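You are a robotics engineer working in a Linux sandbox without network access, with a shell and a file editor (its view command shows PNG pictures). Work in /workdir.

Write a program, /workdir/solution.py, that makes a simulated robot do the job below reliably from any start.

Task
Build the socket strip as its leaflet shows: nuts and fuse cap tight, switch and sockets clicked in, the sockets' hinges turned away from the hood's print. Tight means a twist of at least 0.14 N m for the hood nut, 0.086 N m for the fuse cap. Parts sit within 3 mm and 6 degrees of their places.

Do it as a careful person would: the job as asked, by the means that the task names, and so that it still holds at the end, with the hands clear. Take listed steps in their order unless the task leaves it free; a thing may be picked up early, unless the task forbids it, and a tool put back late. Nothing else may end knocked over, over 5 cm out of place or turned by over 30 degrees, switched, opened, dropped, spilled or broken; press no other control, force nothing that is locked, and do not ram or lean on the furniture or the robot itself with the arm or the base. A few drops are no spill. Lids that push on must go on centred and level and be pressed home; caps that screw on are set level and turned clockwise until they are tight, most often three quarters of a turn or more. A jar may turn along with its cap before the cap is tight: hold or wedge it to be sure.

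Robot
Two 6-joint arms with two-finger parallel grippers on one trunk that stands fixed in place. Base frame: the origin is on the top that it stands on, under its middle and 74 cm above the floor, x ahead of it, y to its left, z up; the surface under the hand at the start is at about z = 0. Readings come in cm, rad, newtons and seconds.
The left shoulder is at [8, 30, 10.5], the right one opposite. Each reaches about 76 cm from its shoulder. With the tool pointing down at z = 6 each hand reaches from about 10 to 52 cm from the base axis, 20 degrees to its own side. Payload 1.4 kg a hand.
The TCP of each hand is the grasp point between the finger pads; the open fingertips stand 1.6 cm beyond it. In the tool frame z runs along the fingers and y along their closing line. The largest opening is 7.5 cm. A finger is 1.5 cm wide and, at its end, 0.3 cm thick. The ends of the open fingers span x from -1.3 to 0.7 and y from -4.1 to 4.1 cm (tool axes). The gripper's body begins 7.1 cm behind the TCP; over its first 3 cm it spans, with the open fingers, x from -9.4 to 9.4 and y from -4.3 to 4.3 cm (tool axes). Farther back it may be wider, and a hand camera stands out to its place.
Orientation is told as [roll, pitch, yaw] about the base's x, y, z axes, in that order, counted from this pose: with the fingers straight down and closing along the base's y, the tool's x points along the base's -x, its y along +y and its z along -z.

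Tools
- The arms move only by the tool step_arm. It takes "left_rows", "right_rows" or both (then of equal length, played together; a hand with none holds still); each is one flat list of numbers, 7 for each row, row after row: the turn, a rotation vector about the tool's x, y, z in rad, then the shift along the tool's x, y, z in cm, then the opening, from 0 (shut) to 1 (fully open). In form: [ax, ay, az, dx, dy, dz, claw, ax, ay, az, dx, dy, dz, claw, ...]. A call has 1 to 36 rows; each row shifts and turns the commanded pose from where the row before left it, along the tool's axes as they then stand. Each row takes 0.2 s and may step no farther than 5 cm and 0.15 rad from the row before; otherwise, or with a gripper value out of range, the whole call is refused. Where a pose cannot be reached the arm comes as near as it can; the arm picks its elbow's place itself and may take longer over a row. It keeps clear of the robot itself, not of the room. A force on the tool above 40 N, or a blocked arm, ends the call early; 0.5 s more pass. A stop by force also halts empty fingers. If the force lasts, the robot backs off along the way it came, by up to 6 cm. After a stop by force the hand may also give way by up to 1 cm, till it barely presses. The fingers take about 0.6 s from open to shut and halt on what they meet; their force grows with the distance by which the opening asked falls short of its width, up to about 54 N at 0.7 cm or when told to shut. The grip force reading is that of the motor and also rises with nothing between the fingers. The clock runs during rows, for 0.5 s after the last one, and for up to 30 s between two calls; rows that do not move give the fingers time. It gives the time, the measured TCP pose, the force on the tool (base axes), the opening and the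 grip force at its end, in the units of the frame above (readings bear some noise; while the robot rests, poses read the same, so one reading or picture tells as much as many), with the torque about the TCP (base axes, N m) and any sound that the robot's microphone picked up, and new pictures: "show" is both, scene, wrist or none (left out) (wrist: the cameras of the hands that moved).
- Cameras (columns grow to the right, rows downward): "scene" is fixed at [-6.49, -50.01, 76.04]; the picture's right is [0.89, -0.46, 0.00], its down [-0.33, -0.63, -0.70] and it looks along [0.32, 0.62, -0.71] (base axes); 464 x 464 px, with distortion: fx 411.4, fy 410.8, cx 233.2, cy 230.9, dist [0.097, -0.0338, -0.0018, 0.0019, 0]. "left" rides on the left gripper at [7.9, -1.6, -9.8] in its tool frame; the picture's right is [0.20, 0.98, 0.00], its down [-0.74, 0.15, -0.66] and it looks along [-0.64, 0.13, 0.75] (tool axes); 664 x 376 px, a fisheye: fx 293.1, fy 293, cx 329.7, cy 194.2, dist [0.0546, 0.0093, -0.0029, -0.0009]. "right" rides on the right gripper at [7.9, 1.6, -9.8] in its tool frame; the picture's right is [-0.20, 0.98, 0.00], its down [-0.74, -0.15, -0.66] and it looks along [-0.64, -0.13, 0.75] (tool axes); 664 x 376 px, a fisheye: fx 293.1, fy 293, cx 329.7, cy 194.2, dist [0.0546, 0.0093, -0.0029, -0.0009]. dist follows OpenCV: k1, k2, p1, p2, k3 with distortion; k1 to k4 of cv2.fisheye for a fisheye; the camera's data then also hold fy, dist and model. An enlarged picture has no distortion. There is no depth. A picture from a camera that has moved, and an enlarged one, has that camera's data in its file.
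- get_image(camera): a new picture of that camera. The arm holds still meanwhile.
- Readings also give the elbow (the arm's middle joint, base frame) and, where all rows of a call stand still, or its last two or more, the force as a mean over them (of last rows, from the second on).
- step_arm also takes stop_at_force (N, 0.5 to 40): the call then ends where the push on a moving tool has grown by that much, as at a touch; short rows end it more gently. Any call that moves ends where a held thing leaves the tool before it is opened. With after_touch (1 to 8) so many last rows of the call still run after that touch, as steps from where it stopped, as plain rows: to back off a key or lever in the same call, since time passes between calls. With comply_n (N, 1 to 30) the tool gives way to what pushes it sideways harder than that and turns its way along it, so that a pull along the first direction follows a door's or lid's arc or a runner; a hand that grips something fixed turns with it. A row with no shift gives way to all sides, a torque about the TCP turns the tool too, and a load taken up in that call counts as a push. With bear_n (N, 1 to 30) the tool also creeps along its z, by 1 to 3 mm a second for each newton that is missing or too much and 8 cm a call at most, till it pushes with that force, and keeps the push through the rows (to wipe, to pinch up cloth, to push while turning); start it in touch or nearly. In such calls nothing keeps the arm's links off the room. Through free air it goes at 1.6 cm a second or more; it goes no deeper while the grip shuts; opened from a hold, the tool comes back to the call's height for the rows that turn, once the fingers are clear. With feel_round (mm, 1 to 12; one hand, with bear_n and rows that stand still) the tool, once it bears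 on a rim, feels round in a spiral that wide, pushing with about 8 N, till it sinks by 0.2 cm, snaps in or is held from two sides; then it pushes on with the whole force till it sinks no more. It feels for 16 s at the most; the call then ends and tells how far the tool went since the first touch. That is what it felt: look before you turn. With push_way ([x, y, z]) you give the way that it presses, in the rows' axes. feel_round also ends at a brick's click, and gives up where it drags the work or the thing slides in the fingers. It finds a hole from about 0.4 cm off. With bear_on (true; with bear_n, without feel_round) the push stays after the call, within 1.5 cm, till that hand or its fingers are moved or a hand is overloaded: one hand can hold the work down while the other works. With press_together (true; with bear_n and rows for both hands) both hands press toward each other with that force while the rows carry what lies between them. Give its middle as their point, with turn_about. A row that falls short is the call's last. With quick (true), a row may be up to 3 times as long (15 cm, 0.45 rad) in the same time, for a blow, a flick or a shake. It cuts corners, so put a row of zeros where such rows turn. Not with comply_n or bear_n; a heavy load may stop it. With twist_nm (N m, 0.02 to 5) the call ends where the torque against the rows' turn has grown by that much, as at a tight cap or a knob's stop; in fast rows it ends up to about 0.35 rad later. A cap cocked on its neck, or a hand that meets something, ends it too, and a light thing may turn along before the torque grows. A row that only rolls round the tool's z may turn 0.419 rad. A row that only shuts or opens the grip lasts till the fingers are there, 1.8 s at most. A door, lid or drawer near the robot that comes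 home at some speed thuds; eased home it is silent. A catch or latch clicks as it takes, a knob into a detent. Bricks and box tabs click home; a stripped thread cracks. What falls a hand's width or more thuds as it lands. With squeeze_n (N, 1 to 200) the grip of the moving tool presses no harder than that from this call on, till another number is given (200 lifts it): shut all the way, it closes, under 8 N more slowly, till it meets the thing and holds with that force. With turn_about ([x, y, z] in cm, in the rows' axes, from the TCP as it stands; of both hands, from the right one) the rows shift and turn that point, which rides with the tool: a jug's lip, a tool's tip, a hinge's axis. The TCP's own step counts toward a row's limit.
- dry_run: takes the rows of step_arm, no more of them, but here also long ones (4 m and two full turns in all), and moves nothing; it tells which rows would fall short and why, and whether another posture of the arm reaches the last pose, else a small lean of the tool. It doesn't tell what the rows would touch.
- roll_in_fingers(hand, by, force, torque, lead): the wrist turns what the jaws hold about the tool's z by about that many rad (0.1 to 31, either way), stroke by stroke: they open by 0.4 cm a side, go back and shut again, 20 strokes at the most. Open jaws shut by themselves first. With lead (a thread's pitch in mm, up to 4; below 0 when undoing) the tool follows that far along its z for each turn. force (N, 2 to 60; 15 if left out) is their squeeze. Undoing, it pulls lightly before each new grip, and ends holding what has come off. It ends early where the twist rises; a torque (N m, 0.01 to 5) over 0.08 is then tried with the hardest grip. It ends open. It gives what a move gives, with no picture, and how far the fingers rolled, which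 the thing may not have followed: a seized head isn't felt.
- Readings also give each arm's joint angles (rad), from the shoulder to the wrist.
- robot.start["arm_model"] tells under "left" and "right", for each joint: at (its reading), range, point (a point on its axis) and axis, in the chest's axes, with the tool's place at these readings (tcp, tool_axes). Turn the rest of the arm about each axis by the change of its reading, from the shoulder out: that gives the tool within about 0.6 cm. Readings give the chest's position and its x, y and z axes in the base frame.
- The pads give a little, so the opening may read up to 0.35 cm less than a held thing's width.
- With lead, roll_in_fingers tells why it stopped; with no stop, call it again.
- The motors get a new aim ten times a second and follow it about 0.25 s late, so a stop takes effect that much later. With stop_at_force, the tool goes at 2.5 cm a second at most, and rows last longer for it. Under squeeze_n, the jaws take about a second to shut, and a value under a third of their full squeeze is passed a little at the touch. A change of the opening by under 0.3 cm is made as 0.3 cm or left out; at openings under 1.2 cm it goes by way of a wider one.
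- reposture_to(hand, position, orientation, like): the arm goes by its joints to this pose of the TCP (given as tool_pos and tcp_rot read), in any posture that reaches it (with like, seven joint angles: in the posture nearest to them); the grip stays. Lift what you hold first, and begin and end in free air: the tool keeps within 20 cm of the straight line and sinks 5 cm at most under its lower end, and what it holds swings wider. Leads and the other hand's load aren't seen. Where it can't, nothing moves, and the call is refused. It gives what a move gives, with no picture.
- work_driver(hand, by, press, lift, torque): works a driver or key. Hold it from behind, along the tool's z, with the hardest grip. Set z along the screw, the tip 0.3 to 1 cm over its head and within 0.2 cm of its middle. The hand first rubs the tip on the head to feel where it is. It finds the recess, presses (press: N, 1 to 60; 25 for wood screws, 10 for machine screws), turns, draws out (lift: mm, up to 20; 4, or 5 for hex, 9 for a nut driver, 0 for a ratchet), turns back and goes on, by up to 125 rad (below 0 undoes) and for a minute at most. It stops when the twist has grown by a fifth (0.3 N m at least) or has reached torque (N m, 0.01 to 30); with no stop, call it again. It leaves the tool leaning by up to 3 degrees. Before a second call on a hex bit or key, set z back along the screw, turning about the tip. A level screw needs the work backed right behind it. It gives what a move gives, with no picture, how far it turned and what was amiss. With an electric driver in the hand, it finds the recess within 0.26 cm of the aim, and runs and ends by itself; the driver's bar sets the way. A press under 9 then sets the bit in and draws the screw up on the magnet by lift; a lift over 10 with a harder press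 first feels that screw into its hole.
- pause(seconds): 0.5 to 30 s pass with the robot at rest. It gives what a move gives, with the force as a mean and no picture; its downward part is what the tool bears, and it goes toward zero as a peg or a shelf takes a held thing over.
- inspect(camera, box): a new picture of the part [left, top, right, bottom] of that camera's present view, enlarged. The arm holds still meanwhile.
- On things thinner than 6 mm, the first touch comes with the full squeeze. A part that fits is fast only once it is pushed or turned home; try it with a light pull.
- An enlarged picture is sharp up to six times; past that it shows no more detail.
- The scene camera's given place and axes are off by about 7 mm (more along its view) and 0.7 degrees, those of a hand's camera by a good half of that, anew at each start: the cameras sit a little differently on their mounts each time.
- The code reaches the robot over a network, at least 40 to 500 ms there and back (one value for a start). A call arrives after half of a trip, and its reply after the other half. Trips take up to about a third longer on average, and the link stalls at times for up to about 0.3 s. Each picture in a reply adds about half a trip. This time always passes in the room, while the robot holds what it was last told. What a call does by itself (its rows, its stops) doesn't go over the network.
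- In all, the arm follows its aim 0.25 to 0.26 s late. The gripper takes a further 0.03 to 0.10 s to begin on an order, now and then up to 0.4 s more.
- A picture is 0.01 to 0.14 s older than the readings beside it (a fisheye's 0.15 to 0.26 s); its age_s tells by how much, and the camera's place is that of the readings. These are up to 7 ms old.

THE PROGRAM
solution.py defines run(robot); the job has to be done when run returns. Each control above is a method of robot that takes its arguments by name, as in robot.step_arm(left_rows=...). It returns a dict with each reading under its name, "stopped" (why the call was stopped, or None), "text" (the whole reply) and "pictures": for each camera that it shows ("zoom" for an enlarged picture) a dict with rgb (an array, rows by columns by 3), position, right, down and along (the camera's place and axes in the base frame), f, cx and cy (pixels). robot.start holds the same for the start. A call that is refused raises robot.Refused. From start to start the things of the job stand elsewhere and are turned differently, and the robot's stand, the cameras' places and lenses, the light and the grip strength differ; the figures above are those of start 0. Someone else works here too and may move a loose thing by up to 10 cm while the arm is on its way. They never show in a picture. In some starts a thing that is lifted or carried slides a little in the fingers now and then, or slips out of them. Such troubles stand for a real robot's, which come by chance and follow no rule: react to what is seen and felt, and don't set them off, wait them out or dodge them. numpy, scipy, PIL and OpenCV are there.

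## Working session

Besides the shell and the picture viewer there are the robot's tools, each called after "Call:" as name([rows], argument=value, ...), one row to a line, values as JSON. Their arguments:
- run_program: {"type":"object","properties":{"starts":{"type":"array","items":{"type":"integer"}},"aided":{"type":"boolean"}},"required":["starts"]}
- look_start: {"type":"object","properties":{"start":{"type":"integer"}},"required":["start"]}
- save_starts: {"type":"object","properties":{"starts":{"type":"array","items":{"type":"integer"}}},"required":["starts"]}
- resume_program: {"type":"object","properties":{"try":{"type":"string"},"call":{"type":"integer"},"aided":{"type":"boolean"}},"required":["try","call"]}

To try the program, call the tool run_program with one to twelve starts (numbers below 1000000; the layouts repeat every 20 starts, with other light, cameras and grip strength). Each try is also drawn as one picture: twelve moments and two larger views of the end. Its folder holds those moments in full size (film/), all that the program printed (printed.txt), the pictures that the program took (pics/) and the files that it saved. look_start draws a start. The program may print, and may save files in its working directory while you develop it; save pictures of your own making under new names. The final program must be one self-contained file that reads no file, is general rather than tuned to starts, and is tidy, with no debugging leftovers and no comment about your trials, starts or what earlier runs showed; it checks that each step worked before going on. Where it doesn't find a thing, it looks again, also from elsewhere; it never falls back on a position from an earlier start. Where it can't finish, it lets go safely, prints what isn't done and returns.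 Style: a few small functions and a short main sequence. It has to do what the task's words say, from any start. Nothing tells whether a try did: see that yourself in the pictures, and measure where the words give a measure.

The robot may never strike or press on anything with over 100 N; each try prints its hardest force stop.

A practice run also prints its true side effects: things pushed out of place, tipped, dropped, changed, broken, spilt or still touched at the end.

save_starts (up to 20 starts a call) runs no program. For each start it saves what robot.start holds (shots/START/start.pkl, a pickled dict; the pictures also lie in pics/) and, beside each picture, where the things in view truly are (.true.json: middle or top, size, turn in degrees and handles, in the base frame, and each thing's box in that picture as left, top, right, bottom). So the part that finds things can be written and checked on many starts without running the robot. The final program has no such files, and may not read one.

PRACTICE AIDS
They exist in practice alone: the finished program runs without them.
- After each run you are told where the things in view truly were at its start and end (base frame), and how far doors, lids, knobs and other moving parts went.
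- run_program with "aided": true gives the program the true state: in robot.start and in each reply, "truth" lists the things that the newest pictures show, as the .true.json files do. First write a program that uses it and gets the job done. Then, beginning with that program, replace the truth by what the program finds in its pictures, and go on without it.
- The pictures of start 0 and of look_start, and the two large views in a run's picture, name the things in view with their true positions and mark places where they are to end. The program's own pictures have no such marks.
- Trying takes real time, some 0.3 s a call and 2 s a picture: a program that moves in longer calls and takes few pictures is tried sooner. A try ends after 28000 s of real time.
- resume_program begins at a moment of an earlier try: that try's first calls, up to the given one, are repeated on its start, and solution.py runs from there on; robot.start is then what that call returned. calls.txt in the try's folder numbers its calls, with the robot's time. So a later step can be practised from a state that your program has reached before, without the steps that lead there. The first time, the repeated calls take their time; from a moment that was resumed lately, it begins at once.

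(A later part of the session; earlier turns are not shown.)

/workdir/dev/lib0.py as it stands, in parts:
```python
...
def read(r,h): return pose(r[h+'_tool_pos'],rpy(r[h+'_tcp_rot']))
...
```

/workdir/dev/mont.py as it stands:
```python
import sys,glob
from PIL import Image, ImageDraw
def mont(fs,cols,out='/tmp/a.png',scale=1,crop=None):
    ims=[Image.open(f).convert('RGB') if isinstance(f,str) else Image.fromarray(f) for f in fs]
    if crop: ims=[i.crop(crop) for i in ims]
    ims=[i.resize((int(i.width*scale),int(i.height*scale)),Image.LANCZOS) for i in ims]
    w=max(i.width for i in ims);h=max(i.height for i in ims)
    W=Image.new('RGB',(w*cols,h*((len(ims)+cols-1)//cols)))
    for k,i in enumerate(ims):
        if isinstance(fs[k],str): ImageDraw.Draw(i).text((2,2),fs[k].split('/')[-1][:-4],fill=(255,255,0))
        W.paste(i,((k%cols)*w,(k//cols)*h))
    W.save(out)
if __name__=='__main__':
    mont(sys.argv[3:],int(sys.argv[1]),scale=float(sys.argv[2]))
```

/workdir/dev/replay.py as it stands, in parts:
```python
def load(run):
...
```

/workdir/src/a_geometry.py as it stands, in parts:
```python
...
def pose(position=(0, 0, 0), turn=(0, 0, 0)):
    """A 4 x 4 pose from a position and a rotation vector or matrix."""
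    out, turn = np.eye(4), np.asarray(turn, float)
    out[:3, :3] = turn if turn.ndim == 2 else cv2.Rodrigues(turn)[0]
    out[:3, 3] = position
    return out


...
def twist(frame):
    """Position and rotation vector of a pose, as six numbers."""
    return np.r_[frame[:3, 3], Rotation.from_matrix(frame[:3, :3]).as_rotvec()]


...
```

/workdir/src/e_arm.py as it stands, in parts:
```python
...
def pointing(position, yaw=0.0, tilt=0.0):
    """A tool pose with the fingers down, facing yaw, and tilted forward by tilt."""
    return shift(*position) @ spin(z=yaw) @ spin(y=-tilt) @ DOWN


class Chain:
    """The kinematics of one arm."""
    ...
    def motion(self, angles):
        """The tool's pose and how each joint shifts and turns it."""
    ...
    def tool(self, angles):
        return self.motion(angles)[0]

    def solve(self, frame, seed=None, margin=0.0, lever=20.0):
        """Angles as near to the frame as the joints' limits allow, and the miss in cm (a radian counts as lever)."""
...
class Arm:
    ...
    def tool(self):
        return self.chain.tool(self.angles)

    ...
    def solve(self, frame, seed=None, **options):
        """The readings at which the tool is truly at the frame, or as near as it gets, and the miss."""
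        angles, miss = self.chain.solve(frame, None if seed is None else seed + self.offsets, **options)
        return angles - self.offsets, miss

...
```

```bash
cd /workdir; cat src/f_parts.py dev/prod.py dev/replay.py solution.py; cat /tmp/t1.py /tmp/t2.py
```

```text
# ---------------------------------------------------------------- the parts and where they lie


class Part:
    """A part of the kit. It lies at frame, or is held by an arm, or is seated in the strip."""

    def __init__(self, name, shape, symmetry):
        self.name, self.shape, self.symmetry = name, shape, symmetry
        self.size = np.ptp(shape.points, axis=0)
        self.frame = None

    @property
    def body(self):
        return Body(self.shape, self.frame)


def flat(frame):
    return shift(*frame[:2, 3]) @ spin(z=heading(frame))


class Calibration:
    """A Kalman filter over the arms' joint offsets and the places of the parts that lie on the table."""

    def __init__(self, arms, parts):
        self.arms = arms
        self.rows = {arm: slice(6 * i, 6 * i + 6) for i, arm in enumerate(arms)}
        self.rows.update({part: slice(12 + 3 * i, 15 + 3 * i) for i, part in enumerate(parts)})
        self.spread = np.diag([0.035 ** 2] * 12 + [9, 9, 0.1] * len(parts))

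    def forget(self, part):
        rows = self.rows[part]
        self.spread[rows], self.spread[:, rows] = 0, 0
        self.spread[rows, rows] = np.diag([9, 9, 0.1])

    def rates(self, picture, part):
        """How the part's pose as seen, less its pose as known, changes with the filter's numbers."""
        tool, motion = picture.arm.chain.motion(picture.read + picture.arm.offsets)
        shifts = motion[:3] + np.cross(motion[3:].T, part.frame[:3, 3] - tool[:3, 3]).T
        rates = np.zeros((6, len(self.spread)))
        rates[:, self.rows[picture.arm]] = np.vstack([part.frame[:3, :3].T @ shifts, part.frame[:3, :3].T @ motion[3:]])
        rates[[0, 1, 5], self.rows[part]] = -np.eye(3)
        return rates

    def slack(self, picture, part):
        """How far (cm, degrees) from its known pose the part may appear in the picture."""
        rates = self.rates(picture, part)
        spread = np.sqrt(np.diag(rates @ self.spread @ rates.T))
        return np.r_[spread[:3] + 0.1, np.degrees(spread[3:]) + 0.3]

    def learn(self, picture, part, fit):
        ray = apply(inv(part.frame), picture.eye) * 0.03 / part.size.max()
        noise = inv(fit.info) + np.diag([0.06 ** 2] * 3 + [(0.002 + 0.06 / part.size.max()) ** 2] * 3)
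        noise[:3, :3] += np.outer(ray, ray)
        own = self.rows[picture.arm]
        self.spread[own, own] += 0.001 ** 2 * np.eye(6)
        miss, rates = twist(inv(part.frame) @ fit.frame), self.rates(picture, part)
        if miss @ inv(rates @ self.spread @ rates.T + noise) @ miss > 30:
            self.forget(part)
        gain = self.spread @ rates.T @ inv(rates @ self.spread @ rates.T + noise)
        self.spread -= gain @ rates @ self.spread
        change = -gain @ miss
        for thing, rows in self.rows.items():
            if thing in self.arms:
                thing.offsets = thing.offsets + change[rows]
            elif thing.frame is not None:
                thing.frame = thing.frame @ pose([*change[rows][:2], 0], [0, 0, change[rows][2]])
        picture.update()


def find_fingers(picture):
    """Correct the place of a hand's camera by where the fingers show in its picture."""
    fingers = picture.fingers._replace(blind=False)
    _, frame = slide(picture, fingers, [], 1.3)
    fit = refine(picture, fingers._replace(frame=frame), [], frame, [0.6, 0.6, 0.6, 0.3, 0.3, 0.3], (20, 12, 6, 3))
    if fit.quality > 0.4:
        picture.arm.mount = inv(fit.frame) @ picture.frame
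    return fit.quality
# loads the production modules into the caller's globals:  exec(open('/workdir/dev/prod.py').read())
import glob,pickle,json,sys,os,time
sys.path.insert(0,'/workdir/dev')
_src=globals().get('SRC','/workdir/src')
for _f in sorted(glob.glob(_src+'/[a-z]_*.py')): exec(compile(open(_f).read(),_f,'exec'))
from mont import mont
np.set_printoptions(precision=3,suppress=True,linewidth=200)
def draw(pic,body,others=(),im=None,k=1.5,gain=1.):
    if im is None: im=cv2.convertScaleAbs(cv2.resize(pic.rgb,None,fx=k,fy=k,interpolation=cv2.INTER_CUBIC),alpha=gain)
    e=outline(pic,body,others,spacing=4,limit=3000)
    if len(e.points)<2: return im
    o,s=edge_offsets(pic,body.frame,e,3); ok=(s*np.exp(-.5*(o/1.6)**2)).max(1)
    for p,g in zip((pic.pixels(apply(body.frame,e.points))+.5)*k-.5,ok):
        cv2.circle(im,tuple(np.round(p*16).astype(int)),12,(0,255,255) if g>.3 else (255,0,255),-1,cv2.LINE_AA,4)
    return im
def truth(s):
    out=[]
    for c in ('scene','left','right'):
        for t in json.load(open(f'/workdir/shots/{s%20}/pics/000_{c}.true.json'))['things']:
            if not any(o['name']==t['name'] and o['centre']==t['centre'] for o in out): out.append(t)
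    return out
class Recorder:
    """wraps the robot and logs every call"""
    def __init__(s,robot): s.robot=robot; s.start=robot.start; s.Refused=robot.Refused; s.log=[]
    def __getattr__(s,name):
        f=getattr(s.robot,name)
        def call(**k):
            r=f(**k); s.log.append((name,k,dict(r))); return r
        return call
    def save(s,**extra): pickle.dump(dict(start=dict(s.start),log=s.log,**extra),open('log.pkl','wb'))
def load(run):
    D=pickle.load(open(f'/workdir/runs/{run}/log.pkl','rb'))
    class R: start=D['start']
    arms={h:Arm(R,h) for h in ('left','right')}; pics=[]
    for name,k,r in D['log']:
        if 'left_tool_pos' in r:
            for a in arms.values(): a.note(r)
        if name=='inspect' and k['camera'] in arms: pics.append(HandPicture(arms[k['camera']],r['pictures']['zoom']))
    return D,list(arms.values()),pics
def truthframe(t): return shift(*t['centre'][:2])@spin(z=t['yaw'])
exec(open('/workdir/dev/prod.py').read())
def run(robot):
    robot=Recorder(robot); L,R=Arm(robot,'left'),Arm(robot,'right')
    by=[t for t in robot.start['truth'] if t['name']=='strip base'][0]['centre'][1]
    def over(a,x,y,rel=0,pic=True):
        d=np.array([x,y,0])-a.chain.foot; r=np.clip(norm(d),20,42); az=np.degrees(np.arctan2(d[1],d[0]))
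        F=pointing(a.chain.foot+d/norm(d)*r+[0,0,15],az+rel)
        q,m=a.solve(F,margin=.06,lever=3)
        if m>2 or not a.allows([q]): print('no',x,y,m); return False
        if not a.play([q,q]): print('stopped',a.reply['text'][:200])
        if pic: a.picture(apply(a.tool,[4.5,0,2]),100)
    over(L,25,20,20); L.picture(apply(L.tool,[0,0,0]),5.6)
    for x,y in ((14,25),(30,25),(46,23),(48,5),(14,0),(30,0)): over(L,x,by+y)
    over(L,30,40,pic=False)
    for x,y in ((48,-8),(46,-22),(30,-22),(14,-20),(28,-5)): over(R,x,by+y)
    R.picture(apply(R.tool,[0,0,0]),5.6)
    robot.save()
exec(open('/workdir/dev/prod.py').read()); exec(open('/workdir/dev/replay.py').read())
ALL={}
for s in (0,2,5,7,9,12,17,19):
    D,arms,pics=load(f'013_start{s}'); T={t['name']:t for t in truth(s)}
    for p in (pics[1],pics[-1]): q=find_fingers(p)
    base=Part('base',base_shape(),1); hood=Part('hood',hood_shape(),1); cal=Calibration(arms,[base,hood])
    base.frame=truthframe(T['strip base']); hood.frame=truthframe(T['strip hood']); obs=[]
    for p in pics:
      for k,(part,other) in enumerate(((base,hood),(hood,base))):
        p.update(); sl=cal.slack(p,part); oth=[p.fingers,other.body]
        if len(outline(p,part.body,oth).points)<120: continue
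        sc,F=slide(p,part.body,oth,min(2.5*sl[:3].max(),5))
        f=refine(p,Body(part.shape,F),oth,F,np.array([2,2,2,5,5,5.]),(20,12,6,3))
        if f.quality>.55: obs.append((arms.index(p.arm),p.read,k,inv(p.tool)@f.frame,f.info)); cal.learn(p,part,f)
    ALL[s]=(D['start'],obs,[truthframe(T[n]) for n in ('strip base','strip hood')])
pickle.dump(ALL,open('/tmp/obs.pkl','wb'))
exec(open('/workdir/dev/prod.py').read())
from scipy.optimize import least_squares
ALL=pickle.load(open('/tmp/obs.pkl','rb'))
for terms in ('','foot'):
  print(terms)
  for s,(S,obs,TF) in ALL.items():
    C=[Chain(S,h) for h in ('left','right')]
    W=[np.linalg.cholesky(inv(inv(o[4])+np.diag([.06**2]*3+[.004**2]*3))).T for o in obs]
    def res(x):
        dq=x[:12].reshape(2,6); m=x[12:24].reshape(2,6)*('foot' in terms); ob=x[24:].reshape(2,3); r=[]
        for o,w in zip(obs,W):
            a=o[0]; F=pose(m[a,:3],m[a,3:]*[1,1,0])@C[a].tool(o[1]+dq[a])@o[3]; B=TF[o[2]]@pose([*ob[o[2],:2],0],[0,0,ob[o[2],2]])
            r.append(w@twist(inv(B)@F))
        res.r=np.array(r)
        return np.r_[res.r.ravel(),x[:12]/.035,(x[12:24].reshape(2,6)/[2,2,2,.02,.02,.02]).ravel(),(ob/[.03,.03,.005]).ravel()]
    x=least_squares(res,np.zeros(30),loss='soft_l1').x; res(x)
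    print(s,'med %.2f'%np.median(norm(res.r,axis=1)),x[:6],x[6:12],*([x[12:17].round(2),x[18:23].round(2)] if terms else []))
    if terms and s in(7,12): print(norm(res.r,axis=1).round(0))
```

```bash
cd /workdir; cat > /tmp/t2.py <<'EOF'
exec(open('/workdir/dev/prod.py').read())
from scipy.optimize import least_squares
ALL=pickle.load(open('/tmp/obs.pkl','rb'))
MOD={'joint':([.05]*6,[1e-4]*6,[1e-5]*6),
 'tool':([1e-5]*6,[1,1,1,.06,.06,.06],[1e-5]*6),
 'joint+tool':([.02]*6,[1,1,1,.06,.06,.06],[1e-5]*6),
 'joint+toolrot':([.02]*6,[.01,.01,.01,.06,.06,.06],[1e-5]*6),
 'joint+foot':([.05]*6,[1e-4]*6,[2,2,2,.02,.02,1e-5]),
}
for name,(sj,st,sf) in MOD.items():
  print(name)
  for s,(S,obs,TF) in ALL.items():
    C=[Chain(S,h) for h in ('left','right')]
    W=[np.linalg.cholesky(inv(inv(o[4])+np.diag([.06**2]*3+[.004**2]*3))).T for o in obs]
    sc=np.r_[sj,sj,st,st,sf,sf,[.03,.03,.005]*2]
    def res(u):
        x=u*sc; dq=x[:12].reshape(2,6); e=x[12:24].reshape(2,6); m=x[24:36].reshape(2,6); ob=x[36:].reshape(2,3); r=[]
        for o,w in zip(obs,W):
            a=o[0]; F=pose(m[a,:3],m[a,3:])@C[a].tool(o[1]+dq[a])@pose(e[a,:3],e[a,3:])@o[3]; B=TF[o[2]]@pose([*ob[o[2],:2],0],[0,0,ob[o[2],2]])
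            r.append(w@twist(inv(B)@F))
        res.r=np.array(r)
        return np.r_[res.r.ravel(),u]
    o=least_squares(res,np.zeros(42),loss='soft_l1'); res(o.x); x=o.x*sc
    print(s,len(obs),'cost %.0f med %.2f'%(o.cost,np.median(norm(res.r,axis=1))),*([x[:6],x[6:12]] if 'joint' in name else []),*([x[12:18].round(2),x[18:24].round(2)] if 'tool' in name else []))
EOF
time python3 /tmp/t2.py
```

```text
joint
0 25 cost 100 med 2.47 [ 0.008  0.005 -0.011  0.008  0.027  0.023] [ 0.009  0.005 -0.01  -0.006 -0.001 -0.035]
2 24 cost 258 med 4.41 [ 0.021 -0.026  0.016 -0.091 -0.004  0.007] [-0.027  0.027 -0.038  0.036 -0.014 -0.06 ]
5 24 cost 163 med 3.52 [ 0.    -0.002  0.001  0.011  0.001  0.048] [-0.006  0.04  -0.047  0.072  0.035  0.018]
7 24 cost 195 med 3.88 [ 0.008  0.001 -0.004 -0.003  0.005 -0.018] [-0.037  0.063 -0.07   0.115  0.001  0.061]
9 23 cost 55 med 2.42 [-0.009  0.001 -0.004  0.01  -0.024 -0.006] [ 0.015  0.009 -0.01  -0.006  0.016 -0.014]
12 23 cost 333 med 3.98 [ 0.017  0.077 -0.067  0.104  0.035  0.037] [ 0.037 -0.031  0.053 -0.068  0.017 -0.02 ]
17 22 cost 112 med 3.03 [ 0.002  0.004 -0.004  0.014 -0.     0.001] [-0.013  0.013 -0.012  0.049 -0.006  0.015]
19 24 cost 110 med 2.33 [-0.024  0.001  0.002  0.023  0.005 -0.008] [ 0.039  0.007 -0.005 -0.042  0.019 -0.007]
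tool
0 25 cost 117 med 2.77 [ 0.12  0.08 -0.09 -0.03 -0.01 -0.02] [-0.21  0.23  0.05 -0.   -0.02 -0.04]
2 24 cost 227 med 4.01 [-0.38 -1.11 -0.06  0.01 -0.1   0.01] [ 0.34 -0.41  0.06 -0.01  0.03 -0.05]
5 24 cost 166 med 4.28 [ 0.32 -0.12 -0.03 -0.    0.01 -0.05] [ 0.71 -0.74  0.07  0.03  0.07  0.02]
7 24 cost 209 med 4.48 [-0.05 -0.05 -0.03 -0.   -0.01  0.02] [ 1.37 -1.16  0.42  0.01  0.1   0.09]
9 23 cost 52 med 1.97 [ 0.09 -0.03 -0.09  0.03  0.01 -0.  ] [-0.35  0.26  0.18  0.01 -0.01 -0.03]
12 23 cost 431 med 6.00 [ 0.35  0.05 -0.37 -0.04  0.1  -0.02] [-0.82  0.78  0.12  0.01 -0.04 -0.06]
17 22 cost 113 med 3.44 [ 0.13  0.12 -0.02  0.    0.01 -0.  ] [ 0.83 -0.48 -0.   -0.    0.05  0.03]
19 24 cost 134 med 3.72 [ 0.27  0.39 -0.01 -0.01  0.02  0.  ] [-0.5   0.97  0.26  0.02 -0.04 -0.03]
joint+tool
0 25 cost 89 med 2.26 [ 0.009  0.012 -0.005 -0.003  0.037  0.003] [ 0.013  0.008 -0.008 -0.001 -0.002 -0.003] [ 0.25 -0.2  -0.32  0.01 -0.01 -0.02] [-0.07 -0.28 -0.09  0.   -0.01 -0.03]
2 24 cost 196 med 3.18 [-0.006 -0.012 -0.026 -0.019 -0.002  0.001] [-0.003  0.013  0.003  0.003 -0.    -0.005] [ 0.79 -0.97  0.72  0.01 -0.05  0.  ] [ 0.18 -0.26 -0.49 -0.02  0.01 -0.05]
5 24 cost 143 med 3.47 [0.01  0.003 0.006 0.008 0.014 0.005] [0.007 0.027 0.006 0.007 0.016 0.002] [ 0.   -0.1  -0.21  0.02 -0.01 -0.05] [ 0.35 -0.83 -0.99  0.02  0.03  0.03]
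7 24 cost 187 med 4.24 [ 0.01   0.003 -0.002 -0.002  0.016 -0.001] [-0.016  0.047 -0.005  0.016  0.017  0.005] [ 0.01 -0.01 -0.07  0.01 -0.01  0.01] [ 0.83 -0.29 -1.17 -0.02  0.05  0.07]
9 23 cost 41 med 1.75 [-0.003  0.002  0.007  0.023 -0.016 -0.001] [ 0.002  0.005 -0.001 -0.003 -0.001 -0.002] [-0.66  0.03 -0.15  0.01 -0.02  0.  ] [-0.29  0.22  0.02  0.02 -0.01 -0.02]
12 23 cost 264 med 3.68 [0.065 0.05  0.003 0.105 0.058 0.004] [ 0.003  0.003 -0.004 -0.008 -0.004 -0.003] [-2.21  0.8  -1.01  0.04 -0.04 -0.07] [-0.57  0.75  0.1   0.02 -0.04 -0.04]
17 22 cost 90 med 2.36 [0.014 0.006 0.006 0.011 0.015 0.   ] [0.012 0.    0.014 0.012 0.007 0.003] [-0.29  0.27 -0.24  0.02 -0.   -0.01] [ 0.28 -0.78 -0.2  -0.01  0.02  0.04]
19 24 cost 101 med 2.64 [-0.021  0.003  0.021  0.011  0.012 -0.001] [ 0.023  0.007 -0.015 -0.013 -0.001 -0.001] [-0.22 -0.47 -0.49  0.01 -0.01  0.01] [-0.05  0.08  0.33  0.02 -0.02 -0.01]
joint+toolrot
0 25 cost 93 med 2.22 [ 0.009  0.009 -0.013  0.014  0.031  0.035] [ 0.011  0.008 -0.012 -0.     0.009 -0.007] [ 0.   -0.   -0.    0.01 -0.01  0.01] [ 0.   -0.   -0.   -0.01 -0.01 -0.03]
2 24 cost 212 med 3.52 [-0.002 -0.005 -0.    -0.036 -0.02   0.122] [-0.013  0.012 -0.016  0.018  0.011 -0.008] [ 0.   -0.    0.   -0.   -0.07  0.13] [ 0.   -0.   -0.   -0.03  0.01 -0.05]
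5 24 cost 146 med 3.52 [ 0.011  0.003 -0.002  0.015  0.012  0.013] [ 0.007  0.023 -0.025  0.048  0.062 -0.001] [ 0.   -0.   -0.    0.01 -0.01 -0.05] [ 0.   -0.   -0.   -0.03  0.03  0.03]
7 24 cost 190 med 4.35 [ 0.01   0.003 -0.005  0.001  0.015 -0.   ] [-0.017  0.044 -0.043  0.082  0.031  0.004] [ 0.   -0.   -0.    0.01 -0.01  0.02] [ 0.   -0.   -0.   -0.03  0.03  0.07]
9 23 cost 48 med 1.78 [ 0.001  0.004 -0.007  0.01  -0.005 -0.013] [ 0.006  0.007 -0.006 -0.01  -0.002 -0.001] [-0.    0.   -0.    0.02  0.   -0.02] [-0.    0.    0.    0.02  0.   -0.02]
12 23 cost 331 med 3.95 [ 0.052  0.067 -0.062  0.091  0.075 -0.013] [ 0.022  0.006 -0.006 -0.022 -0.015  0.   ] [-0.    0.   -0.    0.05  0.02 -0.08] [-0.    0.    0.    0.03 -0.02 -0.03]
17 22 cost 95 med 3.05 [ 0.015  0.004 -0.003  0.009  0.024 -0.027] [ 0.008 -0.001  0.01   0.027  0.045 -0.001] [-0.    0.   -0.    0.03  0.01 -0.04] [ 0.   -0.   -0.   -0.05  0.02  0.04]
19 24 cost 105 med 2.73 [-0.016  0.004 -0.001  0.021  0.01   0.026] [ 0.025  0.009 -0.005 -0.027 -0.005 -0.   ] [-0.   -0.   -0.    0.    0.    0.03] [-0.    0.    0.    0.02 -0.02 -0.01]
joint+foot
0 25 cost 69 med 1.65 [ 0.01   0.019 -0.031  0.027  0.025  0.021] [ 0.004  0.017 -0.026 -0.002 -0.004 -0.035]
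2 24 cost 38 med 1.78 [-0.007  0.011 -0.047 -0.064 -0.006  0.018] [ 0.005  0.021 -0.02   0.039 -0.018 -0.065]
5 24 cost 75 med 1.45 [ 0.005  0.018 -0.028  0.035 -0.004  0.047] [ 0.01   0.025 -0.007  0.057  0.025  0.028]
7 24 cost 92 med 1.50 [ 0.001  0.015 -0.026  0.016  0.    -0.016] [ 0.001  0.032 -0.04   0.112 -0.012  0.079]
9 23 cost 23 med 1.22 [-0.007  0.011 -0.007  0.018 -0.026 -0.012] [-0.     0.021 -0.003 -0.016  0.007 -0.022]
12 23 cost 91 med 1.61 [ 0.008  0.018 -0.047  0.155  0.033  0.016] [ 0.001  0.013 -0.004 -0.047  0.007 -0.037]
17 22 cost 71 med 1.74 [ 0.006 -0.001 -0.028  0.044 -0.004  0.002] [ 0.008  0.027 -0.006  0.032 -0.008  0.03 ]
19 24 cost 25 med 1.15 [-0.     0.009 -0.014  0.043  0.003 -0.01 ] [ 0.013  0.021 -0.012 -0.049  0.011 -0.007]
real	2m8.558s
user	3m2.918s
sys	0m0.421s
```

```bash
cd /workdir; cat > /tmp/t2.py <<'EOF'
exec(open('/workdir/dev/prod.py').read())
from scipy.optimize import least_squares
ALL=pickle.load(open('/tmp/obs.pkl','rb'))
sj=[.02,.03,.03,.08,.05,.05]; sf=[3,3,3]
for s,(S,obs,TF) in ALL.items():
    C=[Chain(S,h) for h in ('left','right')]
    W=[np.linalg.cholesky(inv(inv(o[4])+np.diag([.06**2]*3+[.004**2]*3))).T for o in obs]
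    sc=np.r_[sj,sj,sf,sf,[.03,.03,.005]*2]
    def res(u):
        x=u*sc; dq=x[:12].reshape(2,6); m=x[12:18].reshape(2,3); ob=x[18:].reshape(2,3); r=[]
        for o,w in zip(obs,W):
            a=o[0]; F=pose(m[a])@C[a].tool(o[1]+dq[a])@o[3]; B=TF[o[2]]@pose([*ob[o[2],:2],0],[0,0,ob[o[2],2]])
            r.append(w@twist(inv(B)@F))
        res.r=np.array(r)
        return np.r_[res.r.ravel(),u]
    o=least_squares(res,np.zeros(24),loss='soft_l1'); res(o.x); x=o.x*sc
    print(s,len(obs),'cost %.0f med %.2f'%(o.cost,np.median(norm(res.r,axis=1))), norm(res.r,axis=1).round(0))
    for a in (0,1):
        c=C[a]; dq=x[6*a:6*a+6]; m=x[12+3*a:15+3*a]
        out=[]
        for q in [c.zero]+[c.solve(pointing([X,Y*(1-2*a),6]))[0] for X,Y in ((30,15),(30,30))]:
            out.append((c.tool(q+dq)[:3,3]+m-c.tool(q)[:3,3]).round(2))
        print('    ',dq,m.round(2),*out)
EOF
time python3 /tmp/t2.py
```

```text
0 25 cost 84 med 2.01 [ 1.  1.  2.  1.  4.  2.  3. 14.  9.  1.  3.  2.  2.  2.  2.  2.  3.  3.  2.  4.  3.  2.  2.  1.  2.]
     [ 0.011 -0.    -0.037  0.036  0.027  0.023] [ 0.17 -0.01 -0.84] [ 0.13 -0.02  0.1 ] [ 0.44 -0.09  0.03] [0.45 0.08 0.07]
     [ 0.007  0.011 -0.023 -0.003 -0.    -0.033] [-0.34 -0.12 -0.14] [ 0.26 -0.03 -0.03] [0.2  0.23 0.04] [ 0.4  -0.1   0.07]
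2 24 cost 43 med 1.95 [3. 3. 1. 1. 3. 1. 3. 2. 2. 3. 2. 2. 2. 1. 1. 2. 2. 2. 2. 2. 2. 2. 3. 2.]
     [-0.005  0.003 -0.045 -0.064 -0.004  0.019] [-2.56 -0.09 -0.73] [-0.05 -0.07 -0.02] [ 0.04 -1.43  0.03] [ 0.34 -0.1  -0.03]
     [ 0.007  0.007 -0.019  0.042 -0.016 -0.064] [ 0.89 -0.22 -0.35] [ 0.32 -0.01  0.04] [ 0.27 -0.31  0.08] [ 0.45 -0.07  0.08]
5 24 cost 99 med 2.43 [ 2.  1.  2.  1.  6.  3. 13. 15.  2.  3.  2.  3.  1.  2.  2.  3.  3.  2.  3.  2.  3.  2.  4.  3.]
     [ 0.008 -0.005 -0.033  0.044 -0.     0.052] [ 0.49  0.29 -0.97] [ 0.14 -0.2   0.07] [ 0.31 -0.1   0.01] [ 0.45 -0.13 -0.01]
     [ 0.014  0.011 -0.004  0.06   0.032  0.031] [ 1.48 -0.15 -0.06] [ 0.17 -0.09 -0.01] [ 0.32 -0.79 -0.06] [ 0.13 -0.22  0.09]
7 24 cost 123 med 2.85 [ 1.  2.  2.  1.  4.  3. 33. 10.  2.  3.  2.  3.  2.  4.  4.  4.  3.  4.  4.  5.  2.  2.  4.  3.]
     [ 0.005 -0.002 -0.029  0.022  0.003 -0.013] [ 0.07 -0.05 -0.75] [ 0.19 -0.1   0.03] [ 0.32 -0.22 -0.  ] [ 0.43 -0.05 -0.01]
     [ 0.009  0.028 -0.037  0.115 -0.001  0.085] [ 2.33 -0.81 -0.66] [ 0.46 -0.15 -0.16] [ 0.66 -1.04 -0.08] [ 0.62 -0.22  0.09]
9 23 cost 38 med 1.96 [1. 1. 2. 1. 4. 2. 2. 2. 2. 4. 2. 2. 2. 3. 2. 2. 0. 3. 2. 1. 2. 3. 2.]
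     [-0.006 -0.007 -0.012  0.026 -0.025 -0.01 ] [ 0.43  0.15 -0.43] [ 0.42 -0.24  0.01] [0.11 0.09 0.14] [ 0.19 -0.07  0.07]
     [ 0.013  0.009 -0.004 -0.012  0.017 -0.012] [-0.1   0.05  0.11] [ 0.3   0.15 -0.15] [ 0.18  0.24 -0.12] [ 0.29  0.03 -0.05]
12 23 cost 101 med 1.98 [ 1.  1.  2.  2.  6.  2.  3. 27.  2.  7.  9.  2.  2.  2.  2.  1.  2.  2.  3.  2.  1.  2.  1.]
     [ 0.01   0.005 -0.046  0.157  0.035  0.017] [ 2.74 -0.38 -1.46] [ 0.1  -0.16  0.2 ] [0.77 0.96 0.06] [ 0.39 -0.09  0.2 ]
     [ 0.009  0.004  0.004 -0.051  0.013 -0.031] [-1.12  0.15  0.33] [ 0.03  0.11 -0.11] [-0.19  0.56 -0.07] [-0.02  0.02 -0.04]
17 22 cost 76 med 2.37 [ 1.  1.  1.  1.  1. 22.  2.  1.  2.  3.  3.  3.  2.  3.  3.  4.  3.  4.  2.  2.  3.  1.]
     [ 0.005 -0.001 -0.03   0.047 -0.005  0.002] [ 0.53  0.23 -0.83] [ 0.07 -0.03  0.05] [0.23 0.12 0.02] [0.34 0.01 0.01]
     [ 0.012  0.018 -0.     0.031 -0.004  0.033] [ 0.97 -0.84  0.46] [ 0.25 -0.23  0.07] [ 0.03 -0.73  0.15] [ 0.15 -0.34  0.24]
19 24 cost 46 med 1.88 [2. 1. 2. 1. 3. 2. 2. 2. 1. 1. 3. 2. 3. 3. 6. 4. 3. 3. 2. 1. 2. 2. 3. 2.]
     [ 0.001 -0.005 -0.017  0.048  0.005 -0.009] [ 0.81 -0.04 -0.7 ] [0.02 0.04 0.05] [ 0.29  0.32 -0.02] [ 0.21  0.05 -0.02]
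     [ 0.016  0.015 -0.013 -0.045  0.019 -0.004] [-1.09 -0.23  0.05] [ 0.29  0.01 -0.36] [ 0.04  0.54 -0.26] [ 0.32 -0.15 -0.19]
real	0m12.335s
user	0m12.211s
sys	0m0.140s
```

```bash
cd /workdir; cat dev/armfit.py; cat dev/env.py; ls runs; python3 - <<'EOF'
import pickle
S=pickle.load(open('/workdir/shots/0/start.pkl','rb'))
print(S.keys()); print(S['arm_model']['left'])
EOF
```

```text
from scipy.optimize import least_squares
import lib0
def armfit(start,h,obs,terms,show=True,prior=True):
    """obs: (q, Tread, camread, object index, object pose in cam frame, extra)"""
    K=lib0.Kin(start,h); nobj=max(o[3] for o in obs)+1
    def feats(q):
        T,J=K.fk(q,True)
        return T,J
    def parts(x): return x[:6],x[6:12],x[12:18],x[18:24],x[24:30],x[30:].reshape(-1,3)
    def grav(q):
        # torque of point masses on each joint
        R=np.eye(3);t=np.zeros(3);A=[];Pp=[]
        for a,p,d in zip(K.ax,K.pt,q-K.at):
            A.append(R@a);Pp.append(R@p+t); Q=lib0.rod(a*d); t=t+R@(p-Q@p); R=R@Q
        T=K.fk(q); pts=[(1,(Pp[1]+Pp[2])/2,1.2),(2,(Pp[2]+Pp[3])/2,1.),(3,Pp[4],.45),(4,Pp[5],.4),(5,apply(T,[-3.5,0,-10]),.7)]
        return np.array([sum(np.cross(c-Pp[j],[0,0,-m*.098])@A[j] for i,c,m in pts if i>=j) for j in range(6)])
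    G=[grav(o[0]) for o in obs]
    def res(x):
        dq,dc,fl,sc,bl,ob=parts(x); r=[]
        for o,g in zip(obs,G):
            q,Tr,Cr,k,M=o[:5]; q=K.ik(Tr,q)[0] if 0 else q
            d=dq+('flex' in terms)*fl*g+('scale' in terms)*sc*(q-K.at)+('back' in terms)*bl*o[5]
            T=K.fk(q+d)@inv(K.fk(q))@Tr; C=T@inv(Tr)@Cr@pose(dc[:3],dc[3:])
            W=C@M; B=shift(ob[k,0],ob[k,1])@pose(turn=[0,0,ob[k,2]])
            e=twist(inv(T)@B@inv(W)@T); r.append(np.r_[e[:3]*10,e[3:]*200])
        res.r=np.array(r)
        return np.r_[res.r.ravel(),dq/.1,dc[:3]/.5,dc[3:]/.01,fl/.1,sc/.1,bl/.1]
    x0=np.zeros(30+3*nobj)
    for o in obs: W=o[2]@o[4]; x0[30+3*o[3]:33+3*o[3]]=[W[0,3],W[1,3],np.radians(heading(W))]
    x=least_squares(res,x0,loss='soft_l1').x; res(x)
    print(h,terms,'rms mm',res.r[:,:3].std(0),'deg',np.degrees(res.r[:,3:].std(0)/200))
    if show:
        for n,v in zip(('dq','cam','flex','scale','back','obj'),parts(x)): print('  ',n,np.round(v,4).tolist())
    return res.r
import glob,pickle,json,sys,os,time
sys.path.insert(0,'/workdir/dev')
for f in ('a_geometry','b_solids'): exec(open(f'/workdir/src/{f}.py').read())
exec(open('/workdir/dev/models.py').read())
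exec(open('/workdir/src/d_vision.py').read())
from mont import mont
np.set_printoptions(precision=3,suppress=True,linewidth=200)
def camframe(p): return pose(p['position'],Rotation.from_matrix(np.array([p['right'],p['down'],p['along']]).T).as_matrix())
def build(n,d=None): return Shape(P[n][0](NS(d or P[n][1])))
def draw(pic,body,others=(),im=None,k=1.5,gain=1.):
    if im is None: im=cv2.convertScaleAbs(cv2.resize(pic.rgb,None,fx=k,fy=k,interpolation=cv2.INTER_CUBIC),alpha=gain)
    e=outline(pic,body,others,spacing=4,limit=3000)
    if len(e.points)<2: return im
    o,s=edge_offsets(pic,body.frame,e,3); ok=(s*np.exp(-.5*(o/1.6)**2)).max(1)
    for p,g in zip((pic.pixels(apply(body.frame,e.points))+.5)*k-.5,ok):
        cv2.circle(im,tuple(np.round(p*16).astype(int)),12,(0,255,255) if g>.3 else (255,0,255),-1,cv2.LINE_AA,4)
    return im
def bundle(name,d,views,fixed=(),iters=(6,4,3,3),sig=.1,slack=(3,3,3,10,10,10)):
    """views: list of [pic, frame, others]"""
    keys=[k for k in d if k not in fixed]; d=dict(d); d0=dict(d)
    for reach in iters:
        sh=build(name,d); dP=[]
        for k in keys:
            e=dict(d);e[k]+=1e-3; dP.append((np.vstack([s.points for s in P[name][0](NS(e))])-sh.points)/1e-3)
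        dP=np.array(dP); H=np.eye(len(keys))/sig**2; g=np.array([d0[k]-d[k] for k in keys])/sig**2; Q=[]
        for v in views:
            pic=v[0]; f=refine(pic,Body(sh,v[1]),v[2],v[1],np.array(slack,float),(max(reach,3),3)); v[1]=f.frame; Q.append(f.quality)
            e=outline(pic,Body(sh,v[1]),v[2],3,3000); o,s=edge_offsets(pic,v[1],e,reach); r,w=nearest_edges(o,s,np.zeros(len(o)),reach*.45)
            J=edge_rates(pic,v[1],e); A=np.einsum('knc,nc->nk',dP[:,e.ends[:,0]]*(1-e.along)[None,:,None]+dP[:,e.ends[:,1]]*e.along[None,:,None],J[:,:3])
            S=np.linalg.inv(J.T@(w[:,None]*J)+np.diag(1/np.r_[slack[:3],np.radians(slack[3:])]**2)); B=A.T@(w[:,None]*J)
            H+=A.T@(w[:,None]*A)-B@S@B.T; g+=A.T@(w*r)-B@S@J.T@(w*r)
        for k,x in zip(keys,np.linalg.solve(H,g)): d[k]+=x
        print('reach',reach,'Q',np.round(np.mean(Q),3))
    print(np.round(Q,2)); sd=np.sqrt(np.diag(np.linalg.inv(H)))
    print(','.join(f'{k}={d[k]:.3f}' for k in d)); print('weak:',[k for k,s in zip(keys,sd) if s>.01])
    return d
def pinhole(p,f=500.,size=664):
    u,v=np.meshgrid(np.arange(size)-size/2,np.arange(size)-size/2); X=np.stack([u/f,v/f,np.ones_like(u)],-1).reshape(1,-1,3)
    K=np.array([[p['f'],0,p['cx']],[0,p.get('fy',p['f']),p['cy']],[0,0,1.]])
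    uv=cv2.fisheye.projectPoints(X,np.zeros(3),np.zeros(3),K,np.array(p['dist'],float))[0].reshape(size,size,2).astype(np.float32)
    return dict(p,rgb=cv2.remap(p['rgb'],uv,None,cv2.INTER_CUBIC),f=f,cx=size/2,cy=size/2)
def ffit(views,d,fixed,iters=(25,15,8,5,3,3),sig=1.):
    name='fingers';keys=[k for k in d if k not in fixed]; d=dict(d); d0=dict(d)
    for reach in iters:
        H=np.eye(len(keys))/sig**2; g=np.array([d0[k]-d[k] for k in keys])/sig**2
        for pic,w in views:
            OPEN[0]=w; sh=build(name,d); dP=[]
            for k in keys:
                e=dict(d);e[k]+=1e-3; dP.append((np.vstack([s.points for s in P[name][0](NS(e))])-sh.points)/1e-3)
            dP=np.array(dP); I=np.eye(4)
            e=outline(pic,Body(sh,I),[],3,3000); o,s=edge_offsets(pic,I,e,reach); r,w=nearest_edges(o,s,np.zeros(len(o)),reach*.45); w=w*importance(e)**2
            J=edge_rates(pic,I,e); A=np.einsum('knc,nc->nk',dP[:,e.ends[:,0]]*(1-e.along)[None,:,None]+dP[:,e.ends[:,1]]*e.along[None,:,None],J[:,:3])
            H+=A.T@(w[:,None]*A); g+=A.T@(w*r)
        for k,x in zip(keys,np.linalg.solve(H,g)): d[k]+=x
    print(','.join(f'{k}={d[k]:.3f}' for k in d)); print(dict(zip(keys,np.round(np.sqrt(np.diag(np.linalg.inv(H))),3).tolist())))
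    return d
def truth(s):
    out=[]
    for c in ('scene','left','right'):
        for t in json.load(open(f'/workdir/shots/{s}/pics/000_{c}.true.json'))['things']:
            if not any(o['name']==t['name'] and o['centre']==t['centre'] for o in out): out.append(t)
    return out
002_start1
003_start1
004_start1
005_start2
005_start9
006_start1
007_start1
008_start1
009_start1
010_start12
010_start13
010_start8
010_start9
011_start3
012_start3
013_start0
013_start12
013_start17
013_start19
013_start2
013_start5
013_start7
013_start9
dict_keys(['stopped', 'text', 't', 'left_tool_pos', 'left_tcp_rot', 'left_ft_force', 'left_ft_torque', 'left_gripper_width', 'left_grip_force', 'left_joint angles', 'left_elbow', 'right_tool_pos', 'right_tcp_rot', 'right_ft_force', 'right_ft_torque', 'right_gripper_width', 'right_grip_force', 'right_joint angles', 'right_elbow', 'chest position', 'chest axes', 'pictures', 'arm_model'])
{'at': [0.0082, 0.43249, 0.0, 1.31685, 1.4001, 1.56416, 0.01012], 'range': [[-2.58309, 3.01942], [-1.53589, 2.05949], [0.0, 0.0], [0.03491, 3.05433], [-1.53589, 1.53589], [0.03491, 3.10669], [-2.05949, 2.05949]], 'point': [[6.0, 30.0, -4.09], [8.0, 29.98, 0.0], [8.0, 29.98, 0.0], [19.06, 29.89, 23.97], [44.24, 29.68, 25.53], [48.13, 29.65, 18.1], [44.15, 29.66, 14.6]], 'axis': [[0.0, 0.0, -1.0], [0.0082, 1.0, 0.0], [0.0, 0.0, 0.0], [0.0082, 1.0, 0.0], [0.0082, 1.0, 0.0], [0.9999, -0.0082, -0.0078], [0.0078, 0.0066, 0.9999]], 'slides': [False, False, False, False, False, False, False], 'tcp': [39.65, 29.57, 1.53], 'tool_axes': [[-1.0, -0.0019, 0.0078], [-0.0019, 1.0, -0.0066], [-0.0078, -0.0066, -0.9999]]}
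```

```bash
cd /workdir; cat > /tmp/t2.py <<'EOF'
exec(open('/workdir/dev/prod.py').read())
from scipy.optimize import least_squares
ALL=pickle.load(open('/tmp/obs.pkl','rb'))
sj=np.array([.01,.02,.02,.07,.03,.04]); sf=np.array([.2,.2,.2])
data=[]
for s,(S,obs,TF) in ALL.items():
    C=[Chain(S,h) for h in ('left','right')]
    W=[np.linalg.cholesky(inv(inv(o[4])+np.diag([.06**2]*3+[.004**2]*3))).T for o in obs]
    G=[C[o[0]].motion(o[1])[1][2] for o in obs]
    data.append((s,C,W,G,obs,TF))
sc=np.r_[sj,sj,sf,sf,[.03,.03,.005]*2,[.05]*6,[.005]*6]
def res1(d,u,g):
    s,C,W,G,obs,TF=d
    x=u*sc; dq=x[:12].reshape(2,6); m=x[12:18].reshape(2,3); ob=x[18:24].reshape(2,3); cm=x[24:30].reshape(2,3); cr=x[30:].reshape(2,3); r=[]
    t=[m[a]+g[6:9]-(C[a].tool(C[a].zero+dq[a])[:3,3]-C[a].home[:3,3]) for a in (0,1)]
    for o,w,gz in zip(obs,W,G):
        a=o[0]; F=pose(t[a])@C[a].tool(o[1]+dq[a]-g[:6]*gz*1e-3)@pose(cm[a],cr[a])@o[3]; B=TF[o[2]]@pose([*ob[o[2],:2],g[9]*o[2]],[0,0,ob[o[2],2]])
        r.append(w@twist(inv(B)@F))
    res1.r=np.array(r)
    return np.r_[res1.r.ravel(),u]
n=len(sc); U=np.zeros((len(data),n)); g=np.zeros(10)
for it in range(6):
    H=np.eye(10)*1.; b=-g*1.; keep=[]
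    for i,d in enumerate(data):
        r=res1(d,U[i],g); w=np.r_[np.repeat(1/(1+(norm(res1.r,axis=1)/(3 if it>1 else 10))**2),6),np.ones(n)]
        Ju=np.array([(res1(d,U[i]+1e-4*e,g)-r)/1e-4 for e in np.eye(n)]).T; Jg=np.array([(res1(d,U[i],g+1e-4*e)-r)/1e-4 for e in np.eye(10)]).T
        A=inv(Ju.T@(w[:,None]*Ju)); B=Jg.T@(w[:,None]*Ju); H+=Jg.T@(w[:,None]*Jg)-B@A@B.T; b+=-Jg.T@(w*r)+B@A@Ju.T@(w*r); keep.append((A,B,Ju.T@(w*r)))
    dg=np.linalg.solve(H,b); g+=dg
    for i,(A,B,c) in enumerate(keep): U[i]-=A@(c+B.T@dg)
    print(g,np.sqrt(np.diag(inv(H))))
for i,d in enumerate(data):
    res1(d,U[i],g); x=U[i]*sc; print(d[0],'med %.2f'%np.median(norm(res1.r,axis=1)),norm(res1.r,axis=1).round(0))
    for a in (0,1): print('   ',x[6*a:6*a+6],x[12+3*a:15+3*a].round(2),x[24+3*a:27+3*a].round(2),x[30+3*a:33+3*a])
EOF
time python3 /tmp/t2.py
```

```text
[ 0.     0.23   0.612  0.623  0.884 -0.063  0.278 -0.058  0.483 -0.07 ] [1.    0.056 0.315 0.227 0.529 0.999 0.149 0.062 0.147 0.024]
[ 0.     0.135  0.74   0.573  0.484 -0.358  0.381 -0.044  0.408 -0.074] [1.    0.04  0.24  0.16  0.385 0.998 0.12  0.055 0.111 0.013]
[ 0.     0.114  0.53   0.519  0.662 -0.223  0.289 -0.045  0.305 -0.065] [1.    0.044 0.258 0.177 0.425 0.999 0.127 0.056 0.12  0.015]
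[ 0.     0.111  0.511  0.52   0.685 -0.22   0.28  -0.044  0.294 -0.063] [1.    0.043 0.258 0.176 0.423 0.999 0.127 0.056 0.119 0.015]
[ 0.     0.11   0.508  0.523  0.691 -0.219  0.279 -0.044  0.292 -0.063] [1.    0.043 0.258 0.176 0.423 0.999 0.127 0.056 0.119 0.015]
[ 0.     0.11   0.508  0.524  0.692 -0.218  0.279 -0.044  0.292 -0.063] [1.    0.043 0.258 0.176 0.423 0.999 0.127 0.056 0.119 0.015]
0 med 1.92 [ 1.  1.  1.  1.  3.  2.  2. 14.  9.  1.  4.  3.  2.  2.  2.  2.  3.  2.  2.  4.  2.  1.  2.  1.  2.]
    [ 0.009 -0.003 -0.012  0.005  0.027  0.022] [-0.    0.06  0.1 ] [ 0.04 -0.01 -0.01] [ 0.002 -0.004  0.   ]
    [ 0.005 -0.003 -0.008 -0.022  0.003 -0.034] [-0.    0.02 -0.03] [-0.01 -0.02 -0.  ] [-0.003  0.003  0.   ]
2 med 1.81 [3. 3. 1. 1. 3. 1. 3. 1. 2. 3. 2. 2. 1. 1. 1. 2. 2. 2. 2. 2. 2. 2. 3. 2.]
    [-0.005 -0.    -0.025 -0.089 -0.004  0.019] [-0.12  0.01 -0.  ] [ 0.02 -0.04 -0.  ] [ 0.001 -0.002  0.002]
    [ 0.006 -0.007  0.004  0.016 -0.012 -0.063] [0.01 0.03 0.03] [-0.01 -0.02 -0.  ] [-0.004  0.001 -0.   ]
5 med 2.24 [ 1.  1.  1.  1.  5.  2. 13. 14.  1.  4.  2.  3.  1.  2.  2.  3.  3.  2.  2.  2.  2.  2.  3.  3.]
    [ 0.006 -0.007 -0.01   0.016 -0.001  0.048] [-0.   -0.08  0.06] [ 0.02 -0.   -0.01] [ 0.001 -0.003 -0.001]
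    [ 0.013 -0.004  0.011  0.041  0.033  0.03 ] [-0.06  0.   -0.04] [-0.01 -0.01  0.  ] [-0.001  0.004  0.001]
7 med 2.79 [ 1.  1.  2.  1.  3.  2. 32.  9.  1.  3.  2.  3.  2.  4.  4.  4.  3.  3.  3.  5.  2.  2.  4.  3.]
    [ 0.003 -0.006 -0.007 -0.005  0.002 -0.015] [ 0.05 -0.    0.05] [ 0.01 -0.01 -0.  ] [ 0.    -0.002  0.001]
    [ 0.006  0.015 -0.007  0.084 -0.004  0.083] [ 0.17 -0.1  -0.14] [-0.01  0.01  0.  ] [ 0.002 -0.     0.001]
9 med 1.86 [1. 1. 2. 2. 4. 2. 2. 1. 2. 3. 2. 2. 2. 2. 2. 2. 1. 3. 2. 1. 2. 3. 2.]
    [-0.006 -0.01   0.008  0.001 -0.024 -0.01 ] [ 0.18 -0.07  0.01] [ 0.   -0.01  0.  ] [ 0.003 -0.003  0.   ]
    [ 0.006  0.004 -0.003 -0.024  0.014 -0.016] [ 0.02  0.07 -0.05] [-0.    0.01  0.  ] [ 0.001 -0.    -0.   ]
12 med 2.10 [ 1.  1.  2.  2.  4.  2.  3. 27.  2.  7.  8.  2.  2.  2.  2.  1.  2.  2.  3.  2.  1.  2.  1.]
    [ 0.007  0.001 -0.006  0.114  0.031  0.012] [-0.11 -0.1   0.14] [ 0.02  0.03 -0.01] [-0.002 -0.005 -0.002]
    [ 0.006  0.    -0.001 -0.058  0.011 -0.032] [-0.06  0.08 -0.  ] [-0.    0.01  0.  ] [ 0.001  0.001 -0.001]
17 med 2.06 [ 1.  1.  1.  1.  1. 21.  1.  2.  2.  2.  3.  4.  3.  3.  2.  4.  3.  4.  2.  2.  2.  1.]
    [ 0.003 -0.006 -0.009  0.023 -0.004 -0.001] [-0.06  0.03  0.07] [ 0.01 -0.01 -0.  ] [ 0.002 -0.003  0.001]
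    [ 0.011  0.003  0.009  0.02  -0.003  0.032] [-0.01 -0.07  0.06] [-0.01 -0.01 -0.  ] [-0.001  0.001  0.001]
19 med 1.99 [1. 0. 2. 0. 3. 1. 2. 1. 1. 1. 3. 2. 3. 2. 6. 3. 3. 2. 2. 2. 2. 2. 3. 2.]
    [ 0.001 -0.008  0.001  0.025  0.004 -0.009] [-0.07  0.08  0.03] [ 0.02 -0.01 -0.  ] [ 0.    -0.004  0.001]
    [ 0.013  0.004  0.001 -0.063  0.017 -0.006] [ 0.07  0.04 -0.26] [-0.02  0.01  0.02] [ 0.001  0.004 -0.   ]
real	0m12.201s
user	0m11.912s
sys	0m0.104s
```

```bash
cd /workdir; cat >> /tmp/t2.py <<'EOF'
for i,d in enumerate(data):
    res1(d,U[i],g); s,C,W,G,obs,TF=d
    for j,(o,w,r) in enumerate(zip(obs,W,res1.r)):
        if norm(r)>5: print(s,j,o[0],o[2],o[1].round(2),np.linalg.solve(w,r))
EOF
python3 /tmp/t2.py | tail -14
cat > /tmp/t3.py <<'EOF'
exec(open('/workdir/dev/prod.py').read()); exec(open('/workdir/dev/replay.py').read())
D,arms,pics=load('013_start7')
cv2.imwrite('/tmp/p1.png',pics[4].rgb[...,::-1]);cv2.imwrite('/tmp/p2.png',pics[5].rgb[...,::-1])
for n,k,r in D['log'][:30]: print(n,{a:(len(b)//7 if 'rows' in a else b) for a,b in k.items()},r.get('t'),r['text'][:150] if n=='inspect' else '', r['pictures']['zoom'].get('age_s') if n=='inspect' else '')
EOF
python3 /tmp/t3.py; python3 dev/mont.py 2 1 /tmp/p1.png /tmp/p2.png
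```

```text
    [ 0.001 -0.008  0.001  0.025  0.004 -0.009] [-0.07  0.08  0.03] [ 0.02 -0.01 -0.  ] [ 0.    -0.004  0.001]
    [ 0.013  0.004  0.001 -0.063  0.017 -0.006] [ 0.07  0.04 -0.26] [-0.02  0.01  0.02] [ 0.001  0.004 -0.   ]
0 7 0 1 [-0.05  0.59  0.93  1.48  1.57 -0.  ] [-0.412  0.344 -0.245  0.063  0.066  0.031]
0 8 0 0 [ 0.37  0.66  0.82  1.49  1.57 -0.  ] [-0.199  0.124  0.616  0.072  0.051 -0.008]
5 6 0 0 [-0.14  0.58  0.95  1.46  1.57 -0.  ] [ 0.387 -0.242 -5.251 -0.038  0.12  -0.008]
5 7 0 1 [-0.14  0.58  0.95  1.46  1.57 -0.  ] [-0.568  0.484 -0.41   0.088  0.092  0.042]
7 6 0 1 [-0.16  0.6   0.92  1.47  1.57 -0.  ] [-0.182 -0.172  1.174  0.152 -0.007 -0.001]
7 7 0 0 [ 0.27  0.64  0.85  1.47  1.56 -0.01] [ 0.028  0.102  0.268  0.092 -0.042  0.001]
7 19 1 0 [1.23 0.08 1.64 1.43 1.56 0.01] [ 0.065 -0.084  0.457 -0.013 -0.002  0.   ]
12 7 0 1 [-0.49  0.63  0.89  1.4   1.56  0.  ] [-0.464 -0.036  1.351  0.115  0.009 -0.003]
12 9 0 0 [ 0.2  -0.1   1.81  1.44  1.57  0.01] [ 0.011  0.316 -0.295  0.014 -0.002 -0.002]
12 10 0 1 [ 0.2  -0.1   1.81  1.44  1.57  0.01] [ 0.073 -0.256 -0.461 -0.009 -0.     0.001]
17 5 0 0 [0.08 0.65 0.83 1.48 1.57 0.  ] [ 0.129  0.254  1.333  0.146 -0.102  0.012]
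19 14 1 0 [ 0.59  0.66  0.81  1.48  1.56 -0.  ] [ 0.198 -0.014  0.123  0.055 -0.041  0.009]
dry_run {'left_rows': 2} None  
step_arm {'left_rows': 6} 1.9  
inspect {'camera': 'left', 'box': [124, 0, 584, 230]} None 1.00 times; it has an f, cx and cy of its own 0.247
inspect {'camera': 'left', 'box': [208, 122, 455, 246]} None 2.51 times; it has an f, cx and cy of its own 0.23
dry_run {'left_rows': 6} None  
step_arm {'left_rows': 8} 4.5  
inspect {'camera': 'left', 'box': [124, 0, 584, 230]} None 1.00 times; it has an f, cx and cy of its own 0.254
dry_run {'left_rows': 2} None  
step_arm {'left_rows': 5} 6.3  
inspect {'camera': 'left', 'box': [124, 0, 584, 230]} None 1.00 times; it has an f, cx and cy of its own 0.237
dry_run {'left_rows': 3} None  
step_arm {'left_rows': 5} 8.1  
inspect {'camera': 'left', 'box': [124, 0, 584, 230]} None 1.00 times; it has an f, cx and cy of its own 0.23
dry_run {'left_rows': 2} None  
step_arm {'left_rows': 5} 9.9  
inspect {'camera': 'left', 'box': [124, 0, 584, 230]} None 1.00 times; it has an f, cx and cy of its own 0.256
dry_run {'left_rows': 4} None  
step_arm {'left_rows': 10} 12.8  
inspect {'camera': 'left', 'box': [124, 0, 584, 230]} None 1.00 times; it has an f, cx and cy of its own 0.247
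dry_run {'left_rows': 2} None  
step_arm {'left_rows': 5} 14.6  
inspect {'camera': 'left', 'box': [124, 0, 584, 230]} None 1.00 times; it has an f, cx and cy of its own 0.239
dry_run {'left_rows': 5} None  
step_arm {'left_rows': 8} 17.0  
dry_run {'right_rows': 3} None  
step_arm {'right_rows': 8} 19.3  
inspect {'camera': 'right', 'box': [76, 0, 536, 230]} None 1.00 times; it has an f, cx and cy of its own 0.242
dry_run {'right_rows': 1} None  
step_arm {'right_rows': 3} 20.8  
inspect {'camera': 'right', 'box': [76, 0, 536, 230]} None 1.00 times; it has an f, cx and cy of its own 0.226
```

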